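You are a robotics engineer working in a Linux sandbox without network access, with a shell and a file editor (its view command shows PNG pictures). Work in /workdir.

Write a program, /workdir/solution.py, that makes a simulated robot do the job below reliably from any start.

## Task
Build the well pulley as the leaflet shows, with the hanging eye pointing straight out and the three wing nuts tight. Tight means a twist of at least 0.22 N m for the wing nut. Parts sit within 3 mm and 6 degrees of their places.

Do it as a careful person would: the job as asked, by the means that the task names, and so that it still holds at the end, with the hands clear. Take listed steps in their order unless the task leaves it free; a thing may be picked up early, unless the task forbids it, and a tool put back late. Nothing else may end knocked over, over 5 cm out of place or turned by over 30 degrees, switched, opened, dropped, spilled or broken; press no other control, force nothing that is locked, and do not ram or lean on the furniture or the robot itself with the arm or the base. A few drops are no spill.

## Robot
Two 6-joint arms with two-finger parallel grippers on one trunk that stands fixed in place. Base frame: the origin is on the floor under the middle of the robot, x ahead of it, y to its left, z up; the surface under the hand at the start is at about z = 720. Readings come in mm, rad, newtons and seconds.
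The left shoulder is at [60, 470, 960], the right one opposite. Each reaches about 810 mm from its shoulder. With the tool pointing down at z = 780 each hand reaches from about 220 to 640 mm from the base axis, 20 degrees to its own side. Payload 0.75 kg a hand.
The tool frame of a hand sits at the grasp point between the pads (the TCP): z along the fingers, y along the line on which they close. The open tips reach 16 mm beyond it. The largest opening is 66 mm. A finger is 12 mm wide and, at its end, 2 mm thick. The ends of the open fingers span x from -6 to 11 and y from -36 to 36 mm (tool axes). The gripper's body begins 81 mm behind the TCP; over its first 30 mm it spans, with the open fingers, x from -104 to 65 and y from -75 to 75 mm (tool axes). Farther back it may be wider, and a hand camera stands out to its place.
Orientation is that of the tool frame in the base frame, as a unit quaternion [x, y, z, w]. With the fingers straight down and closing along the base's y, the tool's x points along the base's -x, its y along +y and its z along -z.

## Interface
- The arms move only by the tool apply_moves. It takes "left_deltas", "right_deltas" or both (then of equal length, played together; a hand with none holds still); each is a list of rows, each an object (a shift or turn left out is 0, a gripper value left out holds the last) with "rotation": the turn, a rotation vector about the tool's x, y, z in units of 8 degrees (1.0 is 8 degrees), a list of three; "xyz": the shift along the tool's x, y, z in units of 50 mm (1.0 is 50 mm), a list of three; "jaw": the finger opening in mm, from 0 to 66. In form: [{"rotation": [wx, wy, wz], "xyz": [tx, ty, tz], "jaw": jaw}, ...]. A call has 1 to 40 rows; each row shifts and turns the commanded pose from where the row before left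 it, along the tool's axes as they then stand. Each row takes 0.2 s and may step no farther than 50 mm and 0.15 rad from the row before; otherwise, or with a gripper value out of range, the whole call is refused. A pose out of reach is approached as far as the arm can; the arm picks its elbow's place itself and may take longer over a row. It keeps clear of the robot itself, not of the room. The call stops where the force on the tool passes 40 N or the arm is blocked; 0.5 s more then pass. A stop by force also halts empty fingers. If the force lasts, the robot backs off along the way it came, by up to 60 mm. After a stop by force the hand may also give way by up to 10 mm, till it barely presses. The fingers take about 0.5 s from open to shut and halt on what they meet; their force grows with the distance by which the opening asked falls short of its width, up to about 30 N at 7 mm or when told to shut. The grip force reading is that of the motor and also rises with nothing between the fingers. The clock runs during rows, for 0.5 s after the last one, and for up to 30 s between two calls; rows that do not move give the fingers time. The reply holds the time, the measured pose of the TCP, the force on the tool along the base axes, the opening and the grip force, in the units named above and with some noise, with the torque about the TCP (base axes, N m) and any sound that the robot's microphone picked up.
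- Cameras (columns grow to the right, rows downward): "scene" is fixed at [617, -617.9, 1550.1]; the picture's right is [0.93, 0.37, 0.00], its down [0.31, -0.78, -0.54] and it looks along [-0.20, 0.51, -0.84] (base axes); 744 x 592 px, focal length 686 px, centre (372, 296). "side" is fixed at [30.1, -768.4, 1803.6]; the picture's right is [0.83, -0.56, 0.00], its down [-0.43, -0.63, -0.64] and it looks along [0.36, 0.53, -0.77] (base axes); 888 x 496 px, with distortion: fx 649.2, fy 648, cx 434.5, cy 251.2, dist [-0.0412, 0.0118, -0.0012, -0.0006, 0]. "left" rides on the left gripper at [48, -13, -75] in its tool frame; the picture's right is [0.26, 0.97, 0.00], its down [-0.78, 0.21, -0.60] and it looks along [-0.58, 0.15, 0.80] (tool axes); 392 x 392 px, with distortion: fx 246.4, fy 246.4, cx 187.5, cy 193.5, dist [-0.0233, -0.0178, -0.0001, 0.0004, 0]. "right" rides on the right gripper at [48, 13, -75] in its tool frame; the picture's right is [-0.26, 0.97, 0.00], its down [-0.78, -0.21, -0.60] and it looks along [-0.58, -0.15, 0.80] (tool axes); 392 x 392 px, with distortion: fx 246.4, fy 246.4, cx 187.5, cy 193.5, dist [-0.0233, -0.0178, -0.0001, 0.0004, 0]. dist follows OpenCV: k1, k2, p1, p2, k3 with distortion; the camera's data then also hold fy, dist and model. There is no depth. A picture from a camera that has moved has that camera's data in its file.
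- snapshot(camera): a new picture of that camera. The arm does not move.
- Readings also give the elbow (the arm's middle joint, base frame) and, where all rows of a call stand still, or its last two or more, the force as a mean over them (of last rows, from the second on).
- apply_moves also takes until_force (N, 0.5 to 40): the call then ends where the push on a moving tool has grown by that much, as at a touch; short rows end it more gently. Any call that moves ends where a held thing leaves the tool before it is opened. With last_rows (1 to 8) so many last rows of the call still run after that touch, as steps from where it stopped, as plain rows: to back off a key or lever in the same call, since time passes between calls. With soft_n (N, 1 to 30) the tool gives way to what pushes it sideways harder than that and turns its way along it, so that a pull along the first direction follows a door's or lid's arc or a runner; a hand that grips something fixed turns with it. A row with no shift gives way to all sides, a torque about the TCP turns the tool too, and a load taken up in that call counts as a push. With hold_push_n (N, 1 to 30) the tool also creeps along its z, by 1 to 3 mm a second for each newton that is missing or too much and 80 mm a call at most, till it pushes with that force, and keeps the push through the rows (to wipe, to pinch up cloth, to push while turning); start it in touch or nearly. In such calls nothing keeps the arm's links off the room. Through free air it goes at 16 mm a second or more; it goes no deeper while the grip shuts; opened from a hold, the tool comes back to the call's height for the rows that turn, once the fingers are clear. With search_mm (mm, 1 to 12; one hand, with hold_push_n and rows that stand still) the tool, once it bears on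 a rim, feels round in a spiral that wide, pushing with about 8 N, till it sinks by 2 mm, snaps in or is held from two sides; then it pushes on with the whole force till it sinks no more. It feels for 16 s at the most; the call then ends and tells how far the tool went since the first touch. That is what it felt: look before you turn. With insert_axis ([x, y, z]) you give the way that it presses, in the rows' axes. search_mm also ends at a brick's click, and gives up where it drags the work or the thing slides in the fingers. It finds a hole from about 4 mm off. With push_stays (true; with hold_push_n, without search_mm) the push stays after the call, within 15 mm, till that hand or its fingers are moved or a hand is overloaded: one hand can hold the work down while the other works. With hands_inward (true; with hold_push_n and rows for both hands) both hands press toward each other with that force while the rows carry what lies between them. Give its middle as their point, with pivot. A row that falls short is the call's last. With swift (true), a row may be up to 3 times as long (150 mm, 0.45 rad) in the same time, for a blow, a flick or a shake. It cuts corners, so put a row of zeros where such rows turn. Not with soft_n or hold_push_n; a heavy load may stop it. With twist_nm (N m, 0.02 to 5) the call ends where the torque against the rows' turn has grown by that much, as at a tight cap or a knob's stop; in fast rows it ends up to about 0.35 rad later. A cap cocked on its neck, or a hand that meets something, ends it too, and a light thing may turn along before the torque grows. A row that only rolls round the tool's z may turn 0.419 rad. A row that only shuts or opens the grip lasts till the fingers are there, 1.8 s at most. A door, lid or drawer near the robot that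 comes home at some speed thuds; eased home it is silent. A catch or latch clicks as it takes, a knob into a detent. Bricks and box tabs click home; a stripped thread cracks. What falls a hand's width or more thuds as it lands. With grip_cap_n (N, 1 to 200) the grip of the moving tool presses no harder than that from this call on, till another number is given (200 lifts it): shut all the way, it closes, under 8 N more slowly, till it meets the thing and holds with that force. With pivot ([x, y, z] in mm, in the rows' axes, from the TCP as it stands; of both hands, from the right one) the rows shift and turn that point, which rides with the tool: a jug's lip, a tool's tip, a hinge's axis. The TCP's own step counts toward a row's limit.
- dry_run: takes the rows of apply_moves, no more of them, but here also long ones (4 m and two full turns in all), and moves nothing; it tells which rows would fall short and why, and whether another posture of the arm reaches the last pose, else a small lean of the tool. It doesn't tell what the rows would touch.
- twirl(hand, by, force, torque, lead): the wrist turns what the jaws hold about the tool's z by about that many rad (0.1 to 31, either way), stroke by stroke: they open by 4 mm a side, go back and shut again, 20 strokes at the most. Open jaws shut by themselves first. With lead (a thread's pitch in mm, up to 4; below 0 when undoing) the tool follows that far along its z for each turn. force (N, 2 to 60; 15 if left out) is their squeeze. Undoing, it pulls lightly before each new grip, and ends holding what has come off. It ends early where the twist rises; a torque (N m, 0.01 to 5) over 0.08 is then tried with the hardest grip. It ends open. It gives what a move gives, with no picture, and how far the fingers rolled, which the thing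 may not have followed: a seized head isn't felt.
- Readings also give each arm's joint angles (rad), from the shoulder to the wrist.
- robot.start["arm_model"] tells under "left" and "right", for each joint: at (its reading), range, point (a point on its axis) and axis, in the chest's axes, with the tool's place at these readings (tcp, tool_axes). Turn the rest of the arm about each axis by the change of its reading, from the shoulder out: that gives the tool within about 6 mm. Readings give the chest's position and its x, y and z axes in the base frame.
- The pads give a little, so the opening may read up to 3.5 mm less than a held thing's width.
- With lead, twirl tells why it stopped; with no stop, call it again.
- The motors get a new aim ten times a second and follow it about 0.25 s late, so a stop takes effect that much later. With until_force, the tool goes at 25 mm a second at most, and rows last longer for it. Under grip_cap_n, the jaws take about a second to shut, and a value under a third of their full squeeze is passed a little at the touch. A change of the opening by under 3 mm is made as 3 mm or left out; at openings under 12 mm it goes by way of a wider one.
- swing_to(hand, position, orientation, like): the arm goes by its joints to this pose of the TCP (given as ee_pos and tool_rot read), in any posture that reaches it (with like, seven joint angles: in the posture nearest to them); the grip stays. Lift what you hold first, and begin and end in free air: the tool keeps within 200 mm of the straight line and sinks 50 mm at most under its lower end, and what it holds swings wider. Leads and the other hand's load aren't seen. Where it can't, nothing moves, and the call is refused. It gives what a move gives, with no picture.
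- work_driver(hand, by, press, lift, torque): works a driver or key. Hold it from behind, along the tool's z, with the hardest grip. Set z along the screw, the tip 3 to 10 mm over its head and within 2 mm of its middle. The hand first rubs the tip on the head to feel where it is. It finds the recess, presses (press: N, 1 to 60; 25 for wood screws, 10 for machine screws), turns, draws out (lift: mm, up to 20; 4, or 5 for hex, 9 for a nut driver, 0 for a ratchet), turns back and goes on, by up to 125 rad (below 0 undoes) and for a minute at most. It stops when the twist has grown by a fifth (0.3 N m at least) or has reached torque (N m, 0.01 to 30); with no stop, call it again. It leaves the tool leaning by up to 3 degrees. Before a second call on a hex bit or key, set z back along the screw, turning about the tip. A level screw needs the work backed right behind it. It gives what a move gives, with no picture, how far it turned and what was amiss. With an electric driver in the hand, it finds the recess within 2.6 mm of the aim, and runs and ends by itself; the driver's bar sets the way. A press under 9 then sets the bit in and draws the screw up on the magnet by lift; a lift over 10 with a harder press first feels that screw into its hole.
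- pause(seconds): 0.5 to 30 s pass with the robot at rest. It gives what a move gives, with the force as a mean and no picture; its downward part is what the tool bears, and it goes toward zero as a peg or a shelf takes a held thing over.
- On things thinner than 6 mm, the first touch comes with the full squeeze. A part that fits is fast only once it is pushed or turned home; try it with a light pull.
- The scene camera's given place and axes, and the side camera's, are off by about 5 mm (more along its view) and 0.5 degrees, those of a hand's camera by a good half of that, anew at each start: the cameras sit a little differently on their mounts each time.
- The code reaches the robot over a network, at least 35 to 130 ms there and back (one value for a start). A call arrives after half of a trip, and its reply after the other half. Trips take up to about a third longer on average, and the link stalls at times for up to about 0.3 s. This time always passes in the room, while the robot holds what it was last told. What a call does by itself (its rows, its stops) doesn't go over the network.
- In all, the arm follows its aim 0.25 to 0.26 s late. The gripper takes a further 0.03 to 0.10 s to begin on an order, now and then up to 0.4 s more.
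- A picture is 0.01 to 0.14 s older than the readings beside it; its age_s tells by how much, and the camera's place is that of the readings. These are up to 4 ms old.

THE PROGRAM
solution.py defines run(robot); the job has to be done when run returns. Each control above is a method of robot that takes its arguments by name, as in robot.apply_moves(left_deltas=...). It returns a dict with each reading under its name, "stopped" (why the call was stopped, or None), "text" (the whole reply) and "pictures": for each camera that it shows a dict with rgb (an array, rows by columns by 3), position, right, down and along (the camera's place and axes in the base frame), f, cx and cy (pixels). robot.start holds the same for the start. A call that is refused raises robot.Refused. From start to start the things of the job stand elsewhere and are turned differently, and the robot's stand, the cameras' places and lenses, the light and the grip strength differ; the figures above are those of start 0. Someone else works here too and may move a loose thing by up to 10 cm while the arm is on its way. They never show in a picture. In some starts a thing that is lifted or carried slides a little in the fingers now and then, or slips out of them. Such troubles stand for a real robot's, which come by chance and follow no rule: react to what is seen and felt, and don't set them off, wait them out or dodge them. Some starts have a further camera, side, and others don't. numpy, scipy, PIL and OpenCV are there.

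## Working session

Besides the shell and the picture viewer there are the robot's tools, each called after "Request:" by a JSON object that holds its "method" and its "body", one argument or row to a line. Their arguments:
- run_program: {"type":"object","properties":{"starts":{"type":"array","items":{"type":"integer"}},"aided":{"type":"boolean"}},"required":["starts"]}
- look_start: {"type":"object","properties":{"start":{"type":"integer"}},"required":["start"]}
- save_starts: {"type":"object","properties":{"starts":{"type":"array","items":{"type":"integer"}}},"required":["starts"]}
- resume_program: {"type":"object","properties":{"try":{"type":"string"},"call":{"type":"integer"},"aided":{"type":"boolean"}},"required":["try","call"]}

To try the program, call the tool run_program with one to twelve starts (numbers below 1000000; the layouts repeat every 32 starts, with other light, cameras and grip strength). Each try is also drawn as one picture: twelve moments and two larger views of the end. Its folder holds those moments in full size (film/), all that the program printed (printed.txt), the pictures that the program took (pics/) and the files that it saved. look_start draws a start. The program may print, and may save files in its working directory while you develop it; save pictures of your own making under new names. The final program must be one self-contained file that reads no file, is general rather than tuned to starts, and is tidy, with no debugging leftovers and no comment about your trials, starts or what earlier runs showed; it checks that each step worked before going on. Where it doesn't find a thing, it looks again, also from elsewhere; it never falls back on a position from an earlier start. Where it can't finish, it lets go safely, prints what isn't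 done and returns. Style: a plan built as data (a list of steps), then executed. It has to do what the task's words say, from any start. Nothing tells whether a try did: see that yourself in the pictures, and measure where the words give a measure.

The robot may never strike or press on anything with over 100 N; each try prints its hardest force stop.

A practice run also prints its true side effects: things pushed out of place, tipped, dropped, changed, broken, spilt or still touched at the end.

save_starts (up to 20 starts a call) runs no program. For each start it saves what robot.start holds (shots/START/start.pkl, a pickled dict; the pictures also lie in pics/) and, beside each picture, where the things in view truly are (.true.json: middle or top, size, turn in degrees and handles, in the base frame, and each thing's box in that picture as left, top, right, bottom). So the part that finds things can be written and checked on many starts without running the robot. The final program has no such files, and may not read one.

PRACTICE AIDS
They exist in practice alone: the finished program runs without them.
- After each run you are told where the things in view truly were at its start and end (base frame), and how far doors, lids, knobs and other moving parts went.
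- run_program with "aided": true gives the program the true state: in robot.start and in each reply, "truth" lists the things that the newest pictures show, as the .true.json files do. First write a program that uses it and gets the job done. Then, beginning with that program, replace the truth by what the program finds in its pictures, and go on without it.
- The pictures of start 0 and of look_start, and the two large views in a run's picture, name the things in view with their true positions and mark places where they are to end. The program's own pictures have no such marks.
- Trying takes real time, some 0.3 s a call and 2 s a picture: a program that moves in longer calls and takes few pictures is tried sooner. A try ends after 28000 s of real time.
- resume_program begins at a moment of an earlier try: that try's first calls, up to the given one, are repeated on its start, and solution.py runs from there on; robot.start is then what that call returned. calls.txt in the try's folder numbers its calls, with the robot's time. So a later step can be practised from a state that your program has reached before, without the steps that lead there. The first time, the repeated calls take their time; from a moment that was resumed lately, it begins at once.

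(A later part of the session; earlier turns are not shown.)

```bash
cd /workdir; cat src/p1_geometry.py src/p2_arm.py
```

```text
"""Builds the well pulley with two arms.

The hand cameras fit the outlines of known shapes. One Kalman filter holds the places of all things and the
errors of both arms, so that every picture also calibrates the arm that took it. Lengths are in mm, angles in rad.
"""
import os

os.environ.setdefault("OPENBLAS_NUM_THREADS", "1")

from dataclasses import dataclass
from functools import cached_property

import cv2
import numpy as np
from scipy.spatial import ConvexHull, cKDTree

cv2.setNumThreads(1)

# ---------------------------------------------------------------------------------------------------- geometry

DEG = np.pi / 180
X, Y, Z = np.eye(3)
TABLE = 720.0
norm = np.linalg.norm


def vec(*values):
    return np.array(values, float)


def unit(v):
    return v / np.maximum(norm(v, axis=-1, keepdims=True), 1e-12)


def cross(a, b):
    return a[..., [1, 2, 0]] * b[..., [2, 0, 1]] - a[..., [2, 0, 1]] * b[..., [1, 2, 0]]


def skew(v):
    return np.array([[0, -v[2], v[1]], [v[2], 0, -v[0]], [-v[1], v[0], 0]])


def rot(v):
    """The rotation matrix of a rotation vector."""
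    return cv2.Rodrigues(np.array(v, float))[0]


def rotvec(R):
    """The rotation vector of a rotation matrix."""
    w = vec(R[2, 1] - R[1, 2], R[0, 2] - R[2, 0], R[1, 0] - R[0, 1]) / 2
    sine, cosine = norm(w), (np.trace(R) - 1) / 2
    if sine < 1e-4:
        return w if cosine > 0 else cv2.Rodrigues(R)[0].ravel()
    return w * np.arctan2(sine, cosine) / sine


def wrap(angle, period=2 * np.pi):
    return (angle + period / 2) % period - period / 2


def heading(v):
    return np.arctan2(v[1], v[0])


def level(angle):
    return vec(np.cos(angle), np.sin(angle), 0)


def between(a, b):
    return np.arctan2(norm(cross(a, b)), a @ b)


def swing(a, b):
    """The shortest rotation that takes direction a to direction b."""
    axis = cross(a, b)
    if norm(axis) < 1e-9:
        axis = cross(a, X if abs(a[0]) < 0.9 else Y)
    return rot(unit(axis) * between(a, b))


def quaternion_matrix(quat):
    x, y, z, w = unit(vec(*quat))
    return np.eye(3) + 2 * w * skew((x, y, z)) + 2 * skew((x, y, z)) @ skew((x, y, z))


@dataclass(frozen=True)
class Pose:
    """A frame, or a stack of frames."""
    p: np.ndarray
    R: np.ndarray

    def __matmul__(self, other):
        return Pose(self.p + (self.R @ other.p[..., None])[..., 0], self.R @ other.R)

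    def __getitem__(self, index):
        return Pose(self.p[index], self.R[index])

    def inv(self):
        return Pose(-self.R.T @ self.p, self.R.T)

    def out(self, points):
        """Points of this frame in the outer frame."""
        return points @ self.R.T + self.p

    def into(self, points):
        return (points - self.p) @ self.R

    def shifted(self, by):
        return Pose(self.p + by, self.R)

    def turned(self, R, about=None):
        about = self.p if about is None else about
        return Pose(about + R @ (self.p - about), R @ self.R)

    def nudged(self, twist):
        return Pose(self.p + twist[:3], rot(twist[3:]) @ self.R)

    def toward(self, other, share):
        return Pose(self.p + (other.p - self.p) * share, rot(rotvec(other.R @ self.R.T) * share) @ self.R)

    @property
    def axis(self):
        return self.R[..., 2]

    @property
    def yaw(self):
        return heading(self.R[:, 0])

    @property
    def tilt(self):
        return between(self.axis, Z)


def flat(p, yaw=0.0):
    return Pose(vec(*p), rot(Z * yaw))


def stack(poses):
    return Pose(np.array([pose.p for pose in poses]), np.array([pose.R for pose in poses]))


def box(size, centre):
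    return vec(*centre) + np.array([(i, j, k) for i in (-1, 1) for j in (-1, 1) for k in (-1, 1)]) * vec(*size) / 2


def lathe(profile, at=(0, 0), sides=24):
    """The corners of a solid of revolution with this (radius, height) profile."""
    a = np.arange(sides) * 2 * np.pi / sides
    grow = 2 / (1 + np.cos(np.pi / sides))
    return np.vstack([np.c_[at[0] + grow * r * np.cos(a), at[1] + grow * r * np.sin(a), np.full(sides, z)]
                      for r, z in profile])


def rod(a, b, radius, sides=8):
    a, b = vec(*a), vec(*b)
    return Pose(a, swing(Z, unit(b - a))).out(lathe([(radius, 0), (radius, norm(b - a))], sides=sides))


def circle(centre, radius, step=1.5):
    """Points and tangents along a level circle."""
    a = np.linspace(0, 2 * np.pi, max(14, int(2 * np.pi * radius / step)), endpoint=False)
    return (vec(*centre) + radius * np.c_[np.cos(a), np.sin(a), 0 * a], np.c_[-np.sin(a), np.cos(a), 0 * a])


def line(a, b, step=1.5):
    a, b = vec(*a), vec(*b)
    n = max(1, int(norm(b - a) / step))
    return a + np.outer((np.arange(n) + 0.5) / n, b - a), np.tile(unit(b - a), (n, 1))


class Shape:
    """A rigid shape: convex solids, round holes (centre, radius, facing) and round wires (curve, radius).

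    `fillers` are further solids that hide and collide but have no outline of their own; `hollows` are solids
    that have an outline but hide nothing.
    """

    def __init__(self, solids, holes=(), wires=(), fillers=(), hollows=(), step=1.5):
        self.corners = np.vstack([*solids, *fillers, *hollows])
        self.centre = (self.corners.max(0) + self.corners.min(0)) / 2
        self.radius = norm(self.corners - self.centre, axis=1).max()
        self.solids = [*solids, *fillers]
        planes = [np.unique(ConvexHull(solid).equations.round(4), axis=0) for solid in self.solids]
        self.planes, self.planes_by_solid = np.vstack(planes), planes
        self.first_plane = np.cumsum([0] + [len(p) for p in planes[:-1]])
        rows = [row for solid in (*solids, *hollows) for row in self._edges(solid, step)]
        for centre, radius, facing in holes:
            points, tangents = circle(centre, radius, min(step, 1.5))
            rows += [(p, t, Z * facing, Z * 0, 2 * np.pi * radius / len(points)) for p, t in zip(points, tangents)]
        self.points, self.tangents, self.face_a, self.face_b, self.lengths = map(np.array, zip(*rows))
        self.rim = ~self.face_b.any(1)
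        self.crease = (self.face_a * self.face_b).sum(1) < 0.6
        self.wires = wires
        cloud = np.vstack([self.corners, *([row[0] for row in self._edges(solid, 2 * step)] for solid in self.solids)])
        self.cloud = cloud[np.unique(np.rint(cloud / min(2 * step, 5)), axis=0, return_index=True)[1]]

    @staticmethod
    def _edges(solid, step):
        hull = ConvexHull(solid)
        for i, triangle in enumerate(hull.simplices):
            for k, j in enumerate(hull.neighbors[i]):
                a, b = hull.equations[i, :3], hull.equations[j, :3]
                if j > i and a @ b < 0.99999:
                    ends = solid[np.delete(triangle, k)]
                    points, tangents = line(*ends, step)
                    yield from ((p, t, a, b, norm(ends[1] - ends[0]) / len(points)) for p, t in zip(points, tangents))

    def distance(self, points):
        """About how far points lie outside the shape; below zero inside."""
        heights = points @ self.planes[:, :3].T + self.planes[:, 3]
        return np.maximum.reduceat(heights, self.first_plane, axis=1).min(1)

    def hides(self, points, eye, grow=-0.15):
        """Which points the shape hides from an eye."""
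        hidden = np.zeros(len(points), bool)
        way = eye - points
        along = np.clip(((self.centre - points) * way).sum(1) / (way * way).sum(1), 0, 1)
        near = norm(points + way * along[:, None] - self.centre, axis=1) < self.radius + max(grow, 0)
        if near.any():
            heights = points[near] @ self.planes[:, :3].T + self.planes[:, 3] - grow
            slopes = way[near] @ self.planes[:, :3].T
            meets = -heights / np.where(slopes == 0, 1e-9, slopes)
            enters = np.maximum.reduceat(np.where(slopes < 0, meets, 0), self.first_plane, axis=1)
            leaves = np.minimum.reduceat(np.where(slopes >= 0, meets, 1), self.first_plane, axis=1)
            hidden[near] = (np.maximum(enters, 0) < np.minimum(leaves, 1)).any(1)
        return hidden

    def outline(self, eye):
        """The edges that an eye sees: points, tangents, outward directions (zero on creases) and lengths."""
        sight = eye - self.points
        a, b = (sight * self.face_a).sum(1) > 0, (sight * self.face_b).sum(1) > 0
        i = np.flatnonzero(np.where(self.rim, a, (a != b) | (a & self.crease)))
        outward = (self.face_a[i] + self.face_b[i]) * ((a != b) & ~self.rim)[i, None]
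        parts = [(self.points[i], self.tangents[i], outward, self.lengths[i])]
        for (points, tangents), radius in self.wires:
            side = unit(cross(tangents, eye - points))
            lengths = np.full(len(points), norm(points[1] - points[0]))
            parts += [(points + s * radius * side, tangents, s * side, lengths) for s in (-1, 1)]
        parts = [np.concatenate(column) for column in zip(*parts)]
        seen = ~self.hides(parts[0], eye, -0.4 if self.wires else -0.15)
        return [column[seen] for column in parts]


# ------------------------------------------------------------------------------------------------------- the kit

PITCH = 75.0          # from stud to stud
STUD_TOP = 55.0       # heights over the foot of the studded strap
PLATE = 4.0
EYE_REACH = 43.3      # from the axis of the eye's tube to the middle of its ring
WING = [(6.0, 2.0), (11.0, 2.0), (19.7, 10.9), (19.9, 17.2), (17.5, 19.9), (12.3, 19.9), (6.3, 9.0)]


def tube(radius, length, bore):
    return Shape([lathe([(radius, 0), (radius, length)])], [((0, 0, length), bore, 1), ((0, 0, 0), bore, -1)])


def ring_of_rods(centre, radius, thickness, count):
    corners = [vec(*centre) + radius * level(a) for a in np.linspace(0, 2 * np.pi, count + 1)]
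    return [rod(a, b, thickness, 6) for a, b in zip(corners, corners[1:])]


def wheel_shape():
    ends = np.linspace(0, 2 * np.pi, 17)
    rim = [np.array([r * level(a) + Z * z for r in (45.9, 56) for a in pair for z in (4, 22)])
           for pair in zip(ends, ends[1:])]
    spokes = [(level(a) * 16 + Z * 13, level(a) * 44 + Z * 13) for a in (np.arange(4) + 0.5) * np.pi / 2]
    holes = [((0, 0, 13 + facing * half), r, facing) for facing in (1, -1) for r, half in ((8.2, 13), (45, 9.1))]
    return Shape([lathe([(15, 0), (15, 26)])], holes, [(line(a, b, 3), 3.3) for a, b in spokes],
                 rim + [rod(a, b, 3.1, 6) for a, b in spokes], [lathe([(56, 4), (56, 22.2)], sides=48)], step=3)


def peg(x, y, radius, top):
    return lathe([(radius, 9), (radius, top)], (x, y), 10)


SHAPES = {
    "mat": Shape([box((270, 160, 5), (0, 0, 2.5))], step=6),
    "parts board": Shape([box((180, 210, 9), (0, 0, 4.5))], step=5, fillers=[
        *(peg(x, -72, 3, 15) for x in (-58, 0, 58)), peg(-58, -5, 3.2, 25), peg(-58, 65, 3.2, 25), peg(0, 65, 3.2, 25),
        *(solid for x in (0, 58) for solid in (box((9, 36, 8), (x, -5, 13)), peg(x, -5, 3.2, 20.5)))]),
    "wheel board": Shape([box((220, 210, 9), (0, 0, 4.5))], step=5, fillers=[
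        peg(45, 0, 5, 19), *(box((56, 8, 8), (-70, y, 13)) for y in (-50, 50))]),
    "leaflet": Shape([np.array([(x, y, z) for x in (-211, 211) for y, z in ((0, 0), (155, 268), (197, 0))])], step=8),
    "clutter": Shape([np.array([(x, y, z) for x in (-300, 300) for y, z in ((0, 0), (60, 150), (300, 150), (300, 0))])],
                     step=10),
    "studded strap": Shape([box((180, 44, PLATE), (0, 0, PLATE / 2))] + [
        lathe([(4, PLATE), (4, STUD_TOP - 1.3), (3.1, STUD_TOP)], (x, 0), 16) for x in (-PITCH, 0, PITCH)], step=2),
    "drilled strap": Shape([box((180, 44, PLATE), (0, 0, PLATE / 2))], [
        ((x, 0, z), 5, facing) for x in (-PITCH, 0, PITCH) for z, facing in ((PLATE, 1), (0, -1))], step=2),
    "washer": tube(14, 4, 4.6),
    "bush": tube(7.9, 27, 4.6),
    "sleeve": tube(8, 35, 4.8),
    "wheel": wheel_shape(),
    "eye": Shape([lathe([(10.4, 0), (10.4, 35)])], [((0, 0, 35), 4.8, 1), ((0, 0, 0), 4.8, -1)],
                 [(circle((EYE_REACH, 0, 17.5), 18, 2.5), 3.8), (line((11, 0, 17.5), (21, 0, 17.5), 2), 4.8)],
                 ring_of_rods((EYE_REACH, 0, 17.5), 18, 3.3, 12) + [rod((9, 0, 17.5), (24, 0, 17.5), 4.5)]),
    "nut": Shape([lathe([(8, 0), (7, 9)])] + [
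        np.array([(s * x, y, z) for x, z in WING for y in (-1.6, 1.6)]) for s in (-1, 1)],
        [((0, 0, 9), 4.1, 1), ((0, 0, 0), 4.1, -1)]),
}


# ------------------------------------------------------------------------------------------------------ the arms

DOWN = np.diag([-1.0, 1.0, -1.0])


def hand_axes(yaw, tilt=0.0, lean=0.0):
    """Fingers down with the camera looking along yaw; tilt lifts the tips that way, lean lifts them to the left."""
    return rot(Z * yaw) @ rot(-Y * tilt) @ rot(X * lean) @ DOWN


def finger_solids(side):
    """One finger of the shut gripper in tool axes."""
    blade = [(-1.5, 0, 16), (8, 0, 16), (-1.5, 2, 16), (8, 2, 16), (-17, 0, -52), (22, 0, -52),
             (-17, 22, -52), (22, 22, -52)]
    root = box((42, 34, 38), (3, 17, -62))
    return [np.array(blade, float) * (1, side, 1), root * (1, side, 1)]


FINGERS = {side: Shape(finger_solids(side)) for side in (-1, 1)}
BODY = Shape([box((56, 150, 32), (0, 0, -96)), box((50, 70, 45), (40, 0, -103)), box((90, 56, 55), (-60, 0, -122)),
              rod((0, 0, -110), (0, 0, -235), 42)], step=8)


class Arm:
    """The geometry of one arm. Joints: waist, shoulder, elbow, forearm roll, wrist pitch, wrist roll."""

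    LOW = vec(-2.6, -0.9, 0.26, -2.9, 0.25, -2.98)
    HIGH = vec(2.6, 1.39, 2.7, 2.9, 2.12, 2.98)
    # How far each error of the arm is expected to lie from zero.
    SPREAD = np.r_[vec(0.8, 0.5, 0.6, 2.2, 1.5, 3.0) * DEG,      # joint offsets
                   vec(0.3, 0.3, 0.3) * DEG,                      # sag of shoulder, elbow and wrist
                   1.5, 1.5, 1.0, vec(0.15, 0.15) * DEG,          # place and lean of the base
                   1.0, 1.0,                                      # lengths of the links
                   vec(0.4, 0.4, 0.4), vec(0.1, 0.1, 0.1) * DEG,  # what is left, which changes as the arm moves
                   vec(2, 2, 2), vec(0.3, 0.3, 0.3) * DEG]        # the camera on its mount
    REST, MOUNT = slice(16, 22), slice(22, 28)

    def __init__(self, start, name):
        model = start["arm_model"][name]
        points = np.array(model["point"])
        self.name = name
        self.shoulder = vec(*start["chest position"]) + points[1] @ np.array(start["chest axes"])
        self.upper, self.fore = norm(points[3] - points[1]), norm(points[5] - points[3])
        self.palm = norm(model["tcp"] - points[5])
        self.mount = self.read(start).inv() @ camera_pose(start["pictures"][name])
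        self.errors = np.zeros(len(self.SPREAD))

    def read(self, reply):
        return Pose(vec(*reply[f"{self.name}_ee_pos"]), quaternion_matrix(reply[f"{self.name}_tool_rot"]))

    def chain(self, q):
        """The tool's pose, and a point on and the direction of each joint's axis."""
        waist = rot(Z * q[0])
        upper, fore = waist @ rot(Y * q[1]), waist @ rot(Y * (q[1] + q[2]))
        pitched = fore @ rot(Z * q[3]) @ rot(Y * q[4])
        elbow = self.shoulder + self.upper * upper[:, 2]
        wrist = elbow + self.fore * fore[:, 2]
        tool = Pose(wrist + self.palm * pitched[:, 2], pitched @ rot(Z * q[5]))
        return (tool, np.array([self.shoulder, self.shoulder, elbow, wrist, wrist, wrist]),
                np.array([Z, waist[:, 1], waist[:, 1], fore[:, 2], pitched[:, 1], pitched[:, 2]]))

    def forward(self, q):
        return self.chain(q)[0]

    def inverse(self, tool):
        """The joints that the readings would show at this pose; out of reach, the elbow comes out straight."""
        x, y, z = np.moveaxis(tool.p - self.palm * tool.axis - self.shoulder, -1, 0)
        cosine = (x * x + y * y + z * z - self.upper ** 2 - self.fore ** 2) / (2 * self.upper * self.fore)
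        waist, elbow = np.arctan2(y, x), np.arccos(np.clip(cosine, -1, 1))
        shoulder = (np.arctan2(np.hypot(x, y), z)
                    - np.arctan2(self.fore * np.sin(elbow), self.upper + self.fore * np.cos(elbow)))
        side = np.stack([-np.sin(waist), np.cos(waist), 0 * x], -1)
        fore = np.sin(shoulder + elbow)[..., None] * cross(side, Z) + np.cos(shoulder + elbow)[..., None] * Z
        W = np.stack([cross(side, fore), side, fore], -2) @ tool.R
        return np.stack([waist, shoulder, elbow, np.arctan2(W[..., 1, 2], W[..., 0, 2]),
                         np.arccos(np.clip(W[..., 2, 2], -1, 1)), np.arctan2(W[..., 2, 1], -W[..., 2, 0])], -1)

    @staticmethod
    def load(q):
        """Gravity's torque on shoulder, elbow and wrist, as shares of the greatest."""
        wrist = np.sin(q[1] + q[2]) * np.cos(q[4]) + np.cos(q[1] + q[2]) * np.sin(q[4]) * np.cos(q[3])
        elbow = 0.8 * np.sin(q[1] + q[2]) + 0.2 * wrist
        return vec(0.6 * np.sin(q[1]) + 0.4 * elbow, elbow, wrist)

    def offsets(self, q):
        offsets = self.errors[:6].copy()
        offsets[[1, 2, 4]] += self.errors[6:9] * self.load(q)
        return offsets

    def true(self, q, twists=False):
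        """Where the tool truly is at these readings; with twists, also how that changes with each error."""
        tool, points, axes = self.chain(q + self.offsets(q))
        joints = np.vstack([cross(axes, tool.p - points).T, axes.T])
        small = np.zeros((6, 13))
        small[:3, :3] = np.eye(3)
        small[:, 3:5] = np.vstack([-skew(tool.p - self.shoulder), np.eye(3)])[:, :2]
        small[:3, 5], small[:3, 6] = unit(points[2] - points[1]), axes[3]
        small[:, 7:] = np.eye(6)
        tool = tool.nudged(small @ self.errors[9:22])
        return (tool, np.hstack([joints, joints[:, [1, 2, 4]] * self.load(q), small])) if twists else tool

    def true_mount(self):
        return self.mount.nudged(self.errors[self.MOUNT])

    def solve(self, tool):
        """The readings at which the tool truly has this pose."""
        aim = tool
        for _ in range(3):
            q = self.inverse(aim)
            q = q - self.offsets(q)
            aim = tool @ self.true(q).inv() @ aim if q[2] > 0.1 else aim
        return q

    def reaches(self, q):
        return bool(np.all(q >= self.LOW) and np.all(q <= self.HIGH))

    def strain(self, tools):
        """How awkward each pose of a stack is for the arm; infinite where it has no room left to correct itself."""
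        q = self.inverse(tools) - self.errors[:6]
        within = ((q > self.LOW + vec(0, 0, 0.13, 0.3, 0.07, 0.12)) & (q < self.HIGH - vec(0, 0.02, 0.1, 0.3, 0.1, 0.12)))
        over = np.maximum(0, np.stack([1.5 * (0.7 - q[..., 2]), 2.5 * (0.55 - q[..., 4]), 2 * (q[..., 4] - 1.8),
                                       0.6 * (np.abs(q[..., 3]) - 1.3), 0.3 * (np.abs(q[..., 5]) - 1.6)]))
        tilts = np.arccos(np.clip(-tools.axis[..., 2], -1, 1))
        return np.where(within.all(-1), (tilts / (45 * DEG)) ** 2 + over.sum(0), np.inf)
```

```bash
cd /workdir; cat src/p4_motion.py src/p5_planning.py
```

```text
# -------------------------------------------------------------------------------------------------------- motion

class Trouble(Exception):
    """A step went wrong; the message says what was seen or felt."""


class Hand(Arm):
    """An arm with its command. Friction leaves each joint short of its aim, so the aim is made to lead it."""

    FRICTION = vec(0.14, 1.1, 0.45, 0.2, 0.2, 0.2) * DEG
    SCATTER = vec(0.03, 0.12, 0.08, 0.08, 0.06, 0.1) * DEG
    LEAST_STEP = vec(0.012, 0.05, 0.05, 0.04, 0.035, 0.1) * DEG

    def __init__(self, start, name):
        super().__init__(start, name)
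        self.command = self.read(start)
        self.q = self.inverse(self.command)
        self.aim = self.q.copy()
        self.way = np.zeros(6)                              # the direction in which each joint was last sent
        self.drag = np.c_[np.zeros(6), self.FRICTION]       # for each joint: the lead's middle and its half width
        self.drag_cov = np.array([np.diag([(0.3 * DEG + 0.2 * f) ** 2, (0.2 * f) ** 2]) for f in self.FRICTION])
        self.width = self.gripped = start[f"{name}_grip_width"]
        self.sent, self.travel = np.zeros(6, bool), 0.0     # the joints that the last move sent, and its length
        self.grip_force = start[f"{name}_finger_force"]
        self.force = vec(*start[f"{name}_ft_force"])
        self.torque = vec(*start[f"{name}_wrist_torque"])

    @property
    def tool(self):
        return self.true(self.q)

    def lead(self, q, way):
        return self.drag[:, 0] + self.drag[:, 1] * way + vec(0, -0.8 * DEG * self.load(q)[0], 0, 0, 0, 0)

    def learn(self, sent, travel):
        """Learns the leads from where the joints that were sent have come to rest in free air."""
        misses = self.aim - self.q - self.lead(self.q, self.way)
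        for j in np.flatnonzero(sent):
            cov, row = self.drag_cov[j], vec(1, self.way[j])
            cov[0, 0] += self.SCATTER[j] ** 2 * (0.7 + travel / 20)
            gain = cov @ row / (row @ cov @ row + self.SCATTER[j] ** 2)
            self.drag[j] += gain * np.clip(misses[j], -1.5 * DEG, 1.5 * DEG)
            cov -= np.outer(gain, row @ cov)
        self.drag[:, 1] = np.clip(self.drag[:, 1], 0.4 * self.FRICTION, 2 * self.FRICTION)

    def aims_for(self, path):
        """The aims that make the joints follow a path, and which joints it moves."""
        aims, aim, here, sent = [], self.aim, self.q.copy(), np.zeros(6, bool)
        for q in path:
            moves = np.abs(q - here) > self.LEAST_STEP
            self.way[moves] = np.sign(q - here)[moves]
            here[moves] = q[moves]
            aim = np.where(moves, np.clip(q + self.lead(q, self.way), self.LOW - 0.04, self.HIGH + 0.025), aim)
            aims.append(aim)
            sent |= moves
        return aims, sent

    def rows_for(self, aims):
        """The rows that take the command through these aims."""
        rows = []
        for aim in aims:
            step = self.command.inv() @ self.forward(aim)
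            roll_only = np.abs(aim - self.aim)[:5].max() < 1e-9
            count = int(max(norm(step.p) / 44, norm(rotvec(step.R)) / (0.41 if roll_only else 0.14))) + 1
            for between_aim in np.linspace(self.aim, aim, count + 1)[1:]:
                pose = self.forward(between_aim)
                step, self.command = self.command.inv() @ pose, pose
                rows.append({"xyz": (step.p / 50).round(6).tolist(),
                             "rotation": (rotvec(step.R) / (8 * DEG)).round(6).tolist()})
            self.aim = aim
        return rows

    def restart(self):
        """After a call that ended early, the command lies about where the tool is."""
        self.aim, self.way = self.q.copy(), np.zeros(6)
        self.command = self.forward(self.q)
        self.unsettle()

    def unsettle(self):
        """Has the leads learnt anew, as when the load has changed."""
        self.drag_cov[:, 0, 0] += (0.5 * self.FRICTION) ** 2

    def correction(self, goal, point, slack):
        """Joints that bring a point of the tool to its place at goal, sparing the stiff joints where they can.

        Slack is the error that matters little: sideways, in height and in angle.
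        """
        tool, twists = self.true(self.q, twists=True)
        jacobian = twists[:, :6].copy()
        jacobian[:3] -= skew(tool.R @ point) @ jacobian[3:]
        weights = 1 / np.repeat(slack, (2, 1, 3))
        error = np.r_[goal.out(point) - tool.out(point), rotvec(goal.R @ tool.R.T)] * weights
        jacobian *= weights[:, None]
        used = np.ones(6, bool)
        for _ in range(6):
            step = np.zeros(6)
            a = jacobian[:, used]
            step[used] = np.linalg.solve(a.T @ a + np.diag((6 * self.FRICTION[used] / DEG) ** 2), a.T @ error)
            least = self.LEAST_STEP * np.where(step * self.way < 0, vec(1.5, 3, 3, 1.5, 1.5, 2), 1.01)
            short = np.where(used, np.abs(step) / least, np.inf)
            if short.min() >= 1:
                break
            used[short.argmin()] = False
        return self.q + step * used


class Rig:
    """The robot with its two hands and what is known of the room."""

    def __init__(self, robot, kinds):
        self.robot = robot
        self.hands = {name: Hand(robot.start, name) for name in ("left", "right")}
        self.left, self.right = self.hands.values()
        self.tracker = Tracker(self.hands, kinds)
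        self.reply = robot.start

    def joints(self):
        return {name: hand.q for name, hand in self.hands.items()}

    def where(self, thing):
        return self.tracker.pose_of(thing, self.joints())

    def _note_joints(self, hand, q):
        before, after = hand.forward(hand.q), hand.forward(q)
        hand.q = q
        travel = norm(after.p - before.p) + 100 * norm(rotvec(after.R @ before.R.T))
        self.tracker.arm_moved(hand.name, travel)
        return travel

    def note(self, reply):
        self.reply = reply
        for name, hand in self.hands.items():
            hand.width, hand.grip_force = reply[f"{name}_grip_width"], reply[f"{name}_finger_force"]
            hand.force, hand.torque = vec(*reply[f"{name}_ft_force"]), vec(*reply[f"{name}_wrist_torque"])
            hand.travel = self._note_joints(hand, hand.inverse(hand.read(reply)))

    def send(self, hand, rows, **options):
        for first in range(0, len(rows), 40):
            self.note(self.robot.apply_moves(**{f"{hand.name}_deltas": rows[first:first + 40]}, **options))
            if self.reply["stopped"]:
                hand.restart()
                raise Trouble(f"the {hand.name} hand stopped: {self.reply['stopped']}")

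    def follow(self, hand, path, jaw=None, rest=1, free=True):
        """Takes the joints along a path, a row for each of its points. In free air the leads are learnt."""
        aims, hand.sent = hand.aims_for(path)
        rows = hand.rows_for(aims) + [{} for _ in range(rest)]
        if jaw is not None:
            rows[0]["jaw"] = float(jaw)
        self.send(hand, rows)
        if free:
            hand.learn(hand.sent, hand.travel)

    def straight(self, hand, goal, pace=20.0, **options):
        """Takes the tool in a straight line to a true pose, at about pace mm a row."""
        start = hand.tool
        length = norm(goal.p - start.p) + 200 * norm(rotvec(goal.R @ start.R.T))
        self.follow(hand, [hand.solve(start.toward(goal, share)) for share in eased(length / pace)], **options)

    def settle(self, hand, goal, point=Z * 14, within=(0.4, 1.0), tries=8, free=True):
        """Corrects the tool till a point of it is within so many mm of its place, sideways and in height."""
        for attempt in range(tries + 1):
            miss = hand.tool.out(point) - goal.out(point)
            turned = norm(rotvec(goal.R @ hand.tool.R.T))
            if norm(miss[:2]) < within[0] and abs(miss[2]) < within[1] and turned < 2 * DEG:
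                return True
            if attempt < tries:
                self.follow(hand, [hand.correction(goal, point, (within[0] / 2, within[1], 0.8 * DEG))], free=free)
        return False

    def set_jaw(self, hand, width, **options):
        self.send(hand, [{"jaw": float(width)}, {}], **options)

    def view(self, hand):
        picture = self.robot.snapshot(camera=hand.name)["pictures"][hand.name]
        self._note_joints(hand, hand.inverse(camera_pose(picture) @ hand.mount.inv()))
        view = View(hand.name, picture, self.joints(), {name: each.width for name, each in self.hands.items()})
        self.tracker.mask_fingers(view)
        return view

    def look(self, hand, things=None):
        view = self.view(hand)
        self.tracker.update([view], things)
        return view


def eased(steps):
    """Shares of a way, from the first step to 1, with shorter steps at both ends."""
    if steps < 2.5:
        return np.linspace(0, 1, int(steps) + 2)[1:]
    t = np.linspace(0, 1, int(steps * 1.3) + 3)[1:]
    return 0.4 * t + 0.6 * t * t * (3 - 2 * t)


# ------------------------------------------------------------------------------------------------------ planning

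PAD = vec(3, 0, 11)     # the point of the tool at which things are held
SPARE = 13.0            # how much wider than a thing the fingers are opened
SPINS = stack([flat(Z * 0, a) for a in np.arange(24) * 15 * DEG])


class Room:
    """What a hand has to keep clear of: the table and some (shape, pose) pairs; and poses that have served it ill."""

    def __init__(self, pairs, shunned=()):
        self.pairs, self.shunned = pairs, shunned
        self.cloud = np.vstack([Z * 0] + [pose.out(shape.cloud) for shape, pose in pairs])

    CELL, CORNER, CELLS = 2.0, vec(150, -850), (400, 850)

    def _cells(self, points):
        cells = np.rint((points[..., :2] - self.CORNER) / self.CELL).astype(int)
        return tuple(np.clip(cells[..., i], 0, self.CELLS[i] - 1) for i in (0, 1))

    @cached_property
    def relief(self):
        """The height of the room over a grid on the table."""
        relief = np.full(self.CELLS, TABLE)
        for shape, pose in self.pairs:
            for solid, planes in zip(shape.solids, shape.planes_by_solid):
                window = tuple(slice(cells.min(), cells.max() + 1) for cells in self._cells(pose.out(solid)))
                places = np.moveaxis(np.mgrid[window], 0, -1) * self.CELL + self.CORNER - pose.p[:2]
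                normals = planes[:, :3] @ pose.R.T
                upward = normals[:, 2] > 0
                limits = -(places @ normals[:, :2].T + planes[:, 3]) / (normals[:, 2] + np.where(upward, 1e-6, -1e-6))
                top, bottom = limits[..., upward].min(-1), limits[..., ~upward].max(-1)
                relief[window] = np.maximum(relief[window], np.where(top > bottom, top + pose.p[2], 0))
        return relief

    def height(self, points):
        return self.relief[self._cells(points)]

    def rough_costs(self, hand, tools, grip, fall=0.0):
        """The costs of many poses of a hand; infinite also where its body or open fingers lie well in the relief."""
        costs = pose_costs(hand, tools)
        for pose in self.shunned:
            costs += 1.5 * np.exp(-((tools.p - pose.p) ** 2).sum(1) / 200 - ((tools.R - pose.R) ** 2).sum((1, 2)) / 0.3)
        some = np.flatnonzero(np.isfinite(costs))
        fingers = [shape.cloud[::9] + Y * side * grip.openings[1] / 2 for side, shape in FINGERS.items()]
        for probes, least in ((np.vstack(fingers), -4), (BODY.cloud[::4], 3)):
            points = probes @ tools.R[some].transpose(0, 2, 1) + tools.p[some, None]
            fits = (points[..., 2] + fall - self.height(points)).min(1, initial=np.inf) > least
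            costs[some[~fits]], some = np.inf, some[fits]
        return costs

    def gap(self, shape, pose, far=30.0):
        """The least distance of a shape from the room, up to far."""
        points, centre = pose.out(shape.cloud), pose.out(shape.centre)
        gap = min(far, points[:, 2].min() - TABLE)
        for other, where in self.pairs:
            near = norm(points - where.out(other.centre), axis=1) < other.radius + gap
            if near.any():
                gap = min(gap, other.distance(where.into(points[near])).min())
        near = (((self.cloud - centre) ** 2).sum(1) < (shape.radius + gap) ** 2) & (self.cloud[:, 2] > points[:, 2].min() - gap)
        return min(gap, shape.distance(pose.into(self.cloud[near])).min()) if near.any() else gap

    def finger_gap(self, tool, *openings, far=8.0):
        return min(self.gap(shape, tool.shifted(tool.R[:, 1] * side * opening / 2), far)
                   for side, shape in FINGERS.items() for opening in openings)

    def crowding(self, tool, openings):
        """How little room the hand has at a pose: zero for plenty, infinite where it would touch."""
        body = self.gap(BODY, tool, 20)
        if body < 3.5 or self.finger_gap(tool.shifted(Z * 1.5), *openings) < 1:
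            return np.inf
        return (20 - body) / 16 + (6 - self.finger_gap(tool.shifted(Z * 5), *openings, far=6)) / 4


@dataclass
class Grip:
    """A way to hold a thing: the tool's pose in the thing's axes, and the width between the fingers."""
    tool: Pose
    width: float
    cost: float = 0.0

    @property
    def openings(self):
        return self.width, min(self.width + SPARE, 66)


def grips_at(kind, height, width, reach, azimuths=(0,), cost=0.0):
    """Grips across a thing's axis, swung about the closing line by up to reach degrees from straight above."""
    own = Room([(SHAPES[kind], flat(Z * 1000))])
    turns = [hand_axes((azimuth + 90) * DEG, swing_by * DEG) for azimuth in azimuths for swing_by in range(-reach, reach + 1, 6)]
    grips = [Grip(Pose(Z * height - R @ PAD, R), width, cost) for R in turns]
    return [grip for grip in grips if own.finger_gap(grip.tool.shifted(Z * 1000), width + 4, far=1) > 0.3]


def grip_by_ends(length):
    R = np.array([X, Z, -Y]).T
    return [Grip(Pose(Z * length / 2 - R @ PAD, R), length, 1.0)]


def likes(kind):
    """The motions that leave a thing of this kind looking as it did."""
    flip = Pose(Z * SHAPES[kind].corners[:, 2].max(), rot(X * np.pi))
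    spins = SPINS[::{"eye": 24, "studded strap": 24, "nut": 12, "drilled strap": 12, "wheel": 6}.get(kind, 1)]
    if kind in ("nut", "studded strap"):
        return spins
    flipped = flip @ spins
    return Pose(np.vstack([spins.p, flipped.p]), np.vstack([spins.R, flipped.R]))


ROUND_ABOUT = range(0, 360, 30)
GRIPS = {
    "studded strap": grips_at("studded strap", 38, 8, 42, ROUND_ABOUT),
    "drilled strap": grips_at("drilled strap", 2.5, 44, 48, (90,)),
    "washer": grips_at("washer", 2.5, 28, 48),
    "bush": grips_at("bush", 19.5, 16, 90) + grip_by_ends(27),
    "sleeve": grips_at("sleeve", 27, 16, 90) + grips_at("sleeve", 17.5, 16, 90, cost=1.0) + grip_by_ends(35),
    "wheel": grips_at("wheel", 23, 30, 42, range(0, 90, 15)),
    "eye": grips_at("eye", 28.5, 21, 60, ROUND_ABOUT),
    "nut": grips_at("nut", 14, 39, 180) + grips_at("nut", 7, 15, 48, (90,), cost=1.5),
}


@dataclass
class Reach:
    """A pose of a thing that a hand can serve: which one of those offered, how far above it, and the cost."""
    cost: float
    index: int
    rise: float


def cheapest(costs, judge, limit=np.inf, patience=25):
    """The best of some candidates with these least costs; judge(index) gives the further cost and the rise."""
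    best = None
    for index in np.argsort(costs)[:patience]:
        if not costs[index] < limit:
            break
        further, rise = judge(index)
        if costs[index] + further < limit:
            best = Reach(costs[index] + further, index, rise)
            limit = best.cost - 0.05
    return best


def pose_costs(hand, tools):
    """The cost of each pose, as far as the arm alone tells it; the closing line should lie level."""
    lean = np.abs(tools.R[:, 2, 1])
    return (np.maximum(hand.strain(tools), hand.strain(tools.shifted(Z * 25)))
            + np.where((lean < 0.65) & (tools.axis[:, 2] < -0.45), (lean / 0.3) ** 2, np.inf))


def least_tilts(hand, points):
    """How far the fingers have to point away from the shoulder for their tips to reach each point."""
    tilts, length = np.arange(0, 61, 1) * DEG, hand.palm + 16
    offsets = (points - hand.shoulder)[..., None, :]
    wrists = np.hypot(norm(offsets[..., :2], axis=-1) - length * np.sin(tilts), offsets[..., 2] + length * np.cos(tilts))
    reach = abs(hand.upper + hand.fore * np.exp(0.46j))
    return tilts[np.minimum((np.minimum.accumulate(wrists, -1) > reach).sum(-1), len(tilts) - 1)]


def upright_tool(hand, place, yaw, point, roll):
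    """The most upright pose with a point of the tool at a place and its x along yaw or against it.

    Of the two, it is the one at which the wrist is nearer to a roll.
    """
    lean = rot(cross(level(heading(place - hand.shoulder)), Z) * least_tilts(hand, place))
    tools = [Pose(place - R @ point, R) for R in (lean @ hand_axes(yaw), lean @ hand_axes(yaw + np.pi))]
    return min(tools, key=lambda tool: abs(hand.solve(tool)[5] - roll))


def plan_taking(hand, room, grip, poses, limit=np.inf):
    """At which of a thing's like poses a grip takes it best. Close over a surface, the fingers stay a little higher."""
    tools = poses @ grip.tool

    def judge(index):
        rise = np.clip(0.3 - room.finger_gap(tools[index], *grip.openings, far=1), 0, 3)
        return rise / 4 + room.crowding(tools[index].shifted(Z * rise), grip.openings), rise

    return cheapest(room.rough_costs(hand, tools, grip, 2), judge, limit)


@dataclass
class Goals:
    """Poses in which a thing may be left, with their costs, and how far above them it may be let go."""
    poses: Pose
    costs: np.ndarray
    fall: float = 0.0


def plan_leaving(hand, room, grip, goals, limit=np.inf):
    """In which of the goals a grip leaves a thing best, and how far above it the fingers have to open."""
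    tools = goals.poses @ grip.tool

    def judge(index):
        rises = np.r_[0:min(goals.fall, 5):1.5, 6:goals.fall:4, goals.fall]
        best = room.crowding(tools[index].shifted(Z * goals.fall), grip.openings) + goals.fall / 20, goals.fall
        for rise in rises[:-1]:
            if np.isfinite(best[0]) and rise / 20 < best[0]:
                best = min(best, (room.crowding(tools[index].shifted(Z * rise), grip.openings) + rise / 20, rise))
        return best

    return cheapest(room.rough_costs(hand, tools, grip, goals.fall) + goals.costs, judge, limit)


@dataclass
class Transfer:
    """How a hand can take a thing to one of some goals; its grip holds for the thing's pose as it is tracked."""
    cost: float
    hand: Hand
    like: Pose
    grip: Grip
    rise: float


def plan_transfer(hands, room, kind, pose, goals, limit):
    """The best way to take a thing from a pose to a goal with one grip, or None."""
    alike = likes(kind)
    poses = pose @ alike
    options = [(grip.cost + pose_costs(hand, poses @ grip.tool).min(), hand, grip) for hand in hands for grip in GRIPS[kind]]
    best = None
    for least, hand, grip in sorted(options, key=lambda option: option[0]):
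        least_leave = (pose_costs(hand, goals.poses @ grip.tool) + goals.costs).min(initial=np.inf) if least < limit else 0
        take = least + least_leave < limit and plan_taking(hand, room, grip, poses, limit - grip.cost - least_leave)
        leave = take and plan_leaving(hand, room, grip, goals, limit - grip.cost - take.cost)
        if leave:
            best = Transfer(grip.cost + take.cost + leave.cost, hand, alike[take.index], grip, take.rise)
            limit = best.cost - 0.05
    return best


def free_spots(room, grounds, radius):
    """Points on the mat and the boards with level, free ground about them."""
    around = np.array([Z * 0] + [level(a) * r for r in np.arange(radius + 6, 0, -4) for a in np.arange(0, 6.28, 4 / r)])
    under = np.array([level(a) * 17 for a in np.arange(8) * np.pi / 4])
    spots = []
    for shape, pose in grounds:
        x, y, z = shape.solids[0].max(0)
        for spot in pose.out(np.array([(a, b, z) for a in np.arange(20 - x, x, 20) for b in np.arange(20 - y, y, 20)])):
            if room.height(spot + around).max() < spot[2] + 1.5 and room.height(spot + under).min() > spot[2] - 1.5:
                spots.append(spot)
    return np.array(spots).reshape(-1, 3)


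def goals_at(spots, kind, tilts):
    """The poses of a thing on spots, turned any way and tilted about its x; tilts maps degrees to costs."""
    shape = SHAPES[kind]
    R = np.vstack([SPINS.R @ rot(X * tilt * DEG) for tilt in tilts])
    offsets = -R @ shape.centre - np.outer((R[:, 2] @ (shape.corners - shape.centre).T).min(1), Z)
    poses = Pose((spots[:, None] + offsets).reshape(-1, 3), np.tile(R, (len(spots), 1, 1)))
    return Goals(poses, np.tile(np.repeat(vec(*tilts.values()), len(SPINS.p)), len(spots)), 1.5)


OUTLOOKS = np.array([hand_axes(yaw * DEG, tilt * DEG) for yaw in range(0, 360, 20) for tilt in (-30, -15, 0, 15)])


def plan_look(hands, room, point, distance, sights):
    """A hand and a pose from which it sees a point, as far as can be from some earlier lines of sight."""
    def option(hand):
        sight = OUTLOOKS @ hand.mount.R @ unit(vec(0, -0.2, 1))
        tools = Pose(point - sight * distance - OUTLOOKS @ hand.mount.p, OUTLOOKS)
        alike = sum(np.exp(-((sight - earlier) ** 2).sum(1) / 0.25) for earlier in sights)
        effort = np.abs((hand.inverse(tools) - hand.q) * vec(1, 1, 1, 0.3, 0.3, 0.15)).max(1)

        def judge(index):
            eye, tool = point - sight[index] * distance, tools[index]
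            blocked = sum(shape.hides(pose.into(point[None]), pose.into(eye), 4)[0] for shape, pose in room.pairs)
            cramped = room.gap(BODY, tool) < 20 or room.finger_gap(tool, 66, far=20) < 15
            return np.inf if cramped else 3.0 * blocked, 0

        reach = cheapest(hand.strain(tools) + 3 * alike + 0.5 * effort, judge, patience=60)
        return (reach.cost, hand, tools[reach.index], sight[reach.index]) if reach else (np.inf, None, None, None)

    return min(map(option, hands), key=lambda found: found[0])[1:]


def plan_way(hand, room, goal, load=None):
    """A path of the joints to goal that arches over the room. The load is the held (shape, pose in the tool)."""
    def gap(q):
        tool = hand.true(q)
        gaps = [room.gap(BODY, tool), room.finger_gap(tool, hand.width, far=30)]
        return min(gaps + [room.gap(load[0], tool @ load[1])] if load else gaps)

    def path(arch, shares):
        height = np.clip(np.minimum(shares, 1 - shares) / 0.25, 0, 1) * (arch > 0)
        along = shares if arch == 0 else np.clip((shares - 0.1) / 0.8, 0, 1)
        return hand.q + np.outer(along, goal - hand.q) - np.outer(np.sin(height * np.pi / 2), vec(0, arch, 0, 0, 0, 0))

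    length = np.abs((goal - hand.q) * vec(550, 550, 450, 220, 220, 190)).max()
    ends, best = (gap(hand.q), gap(goal)), None
    for arch in (0, 0.07, 0.15, 0.25, 0.4, 0.6):
        steps = (length + 1100 * arch) / 26
        shares = np.linspace(0, 1, int(steps * 1.3) + 3)[1:-1]
        from_ends = np.outer(steps * 26 / 3, [1]) * np.c_[shares, 1 - shares]
        needed = np.minimum(22, (np.array(ends) - 2 + from_ends / 2).min(1))
        lack = max(need - gap(q) for need, q in zip(needed, path(arch, shares)))
        if best is None or lack < best[0] - 2:
            best = lack, path(arch, eased(steps))
        if lack <= 0:
            break
    if best[0] > 16:
        raise Trouble(f"the {hand.name} hand finds no free way")
    return best[1]
```

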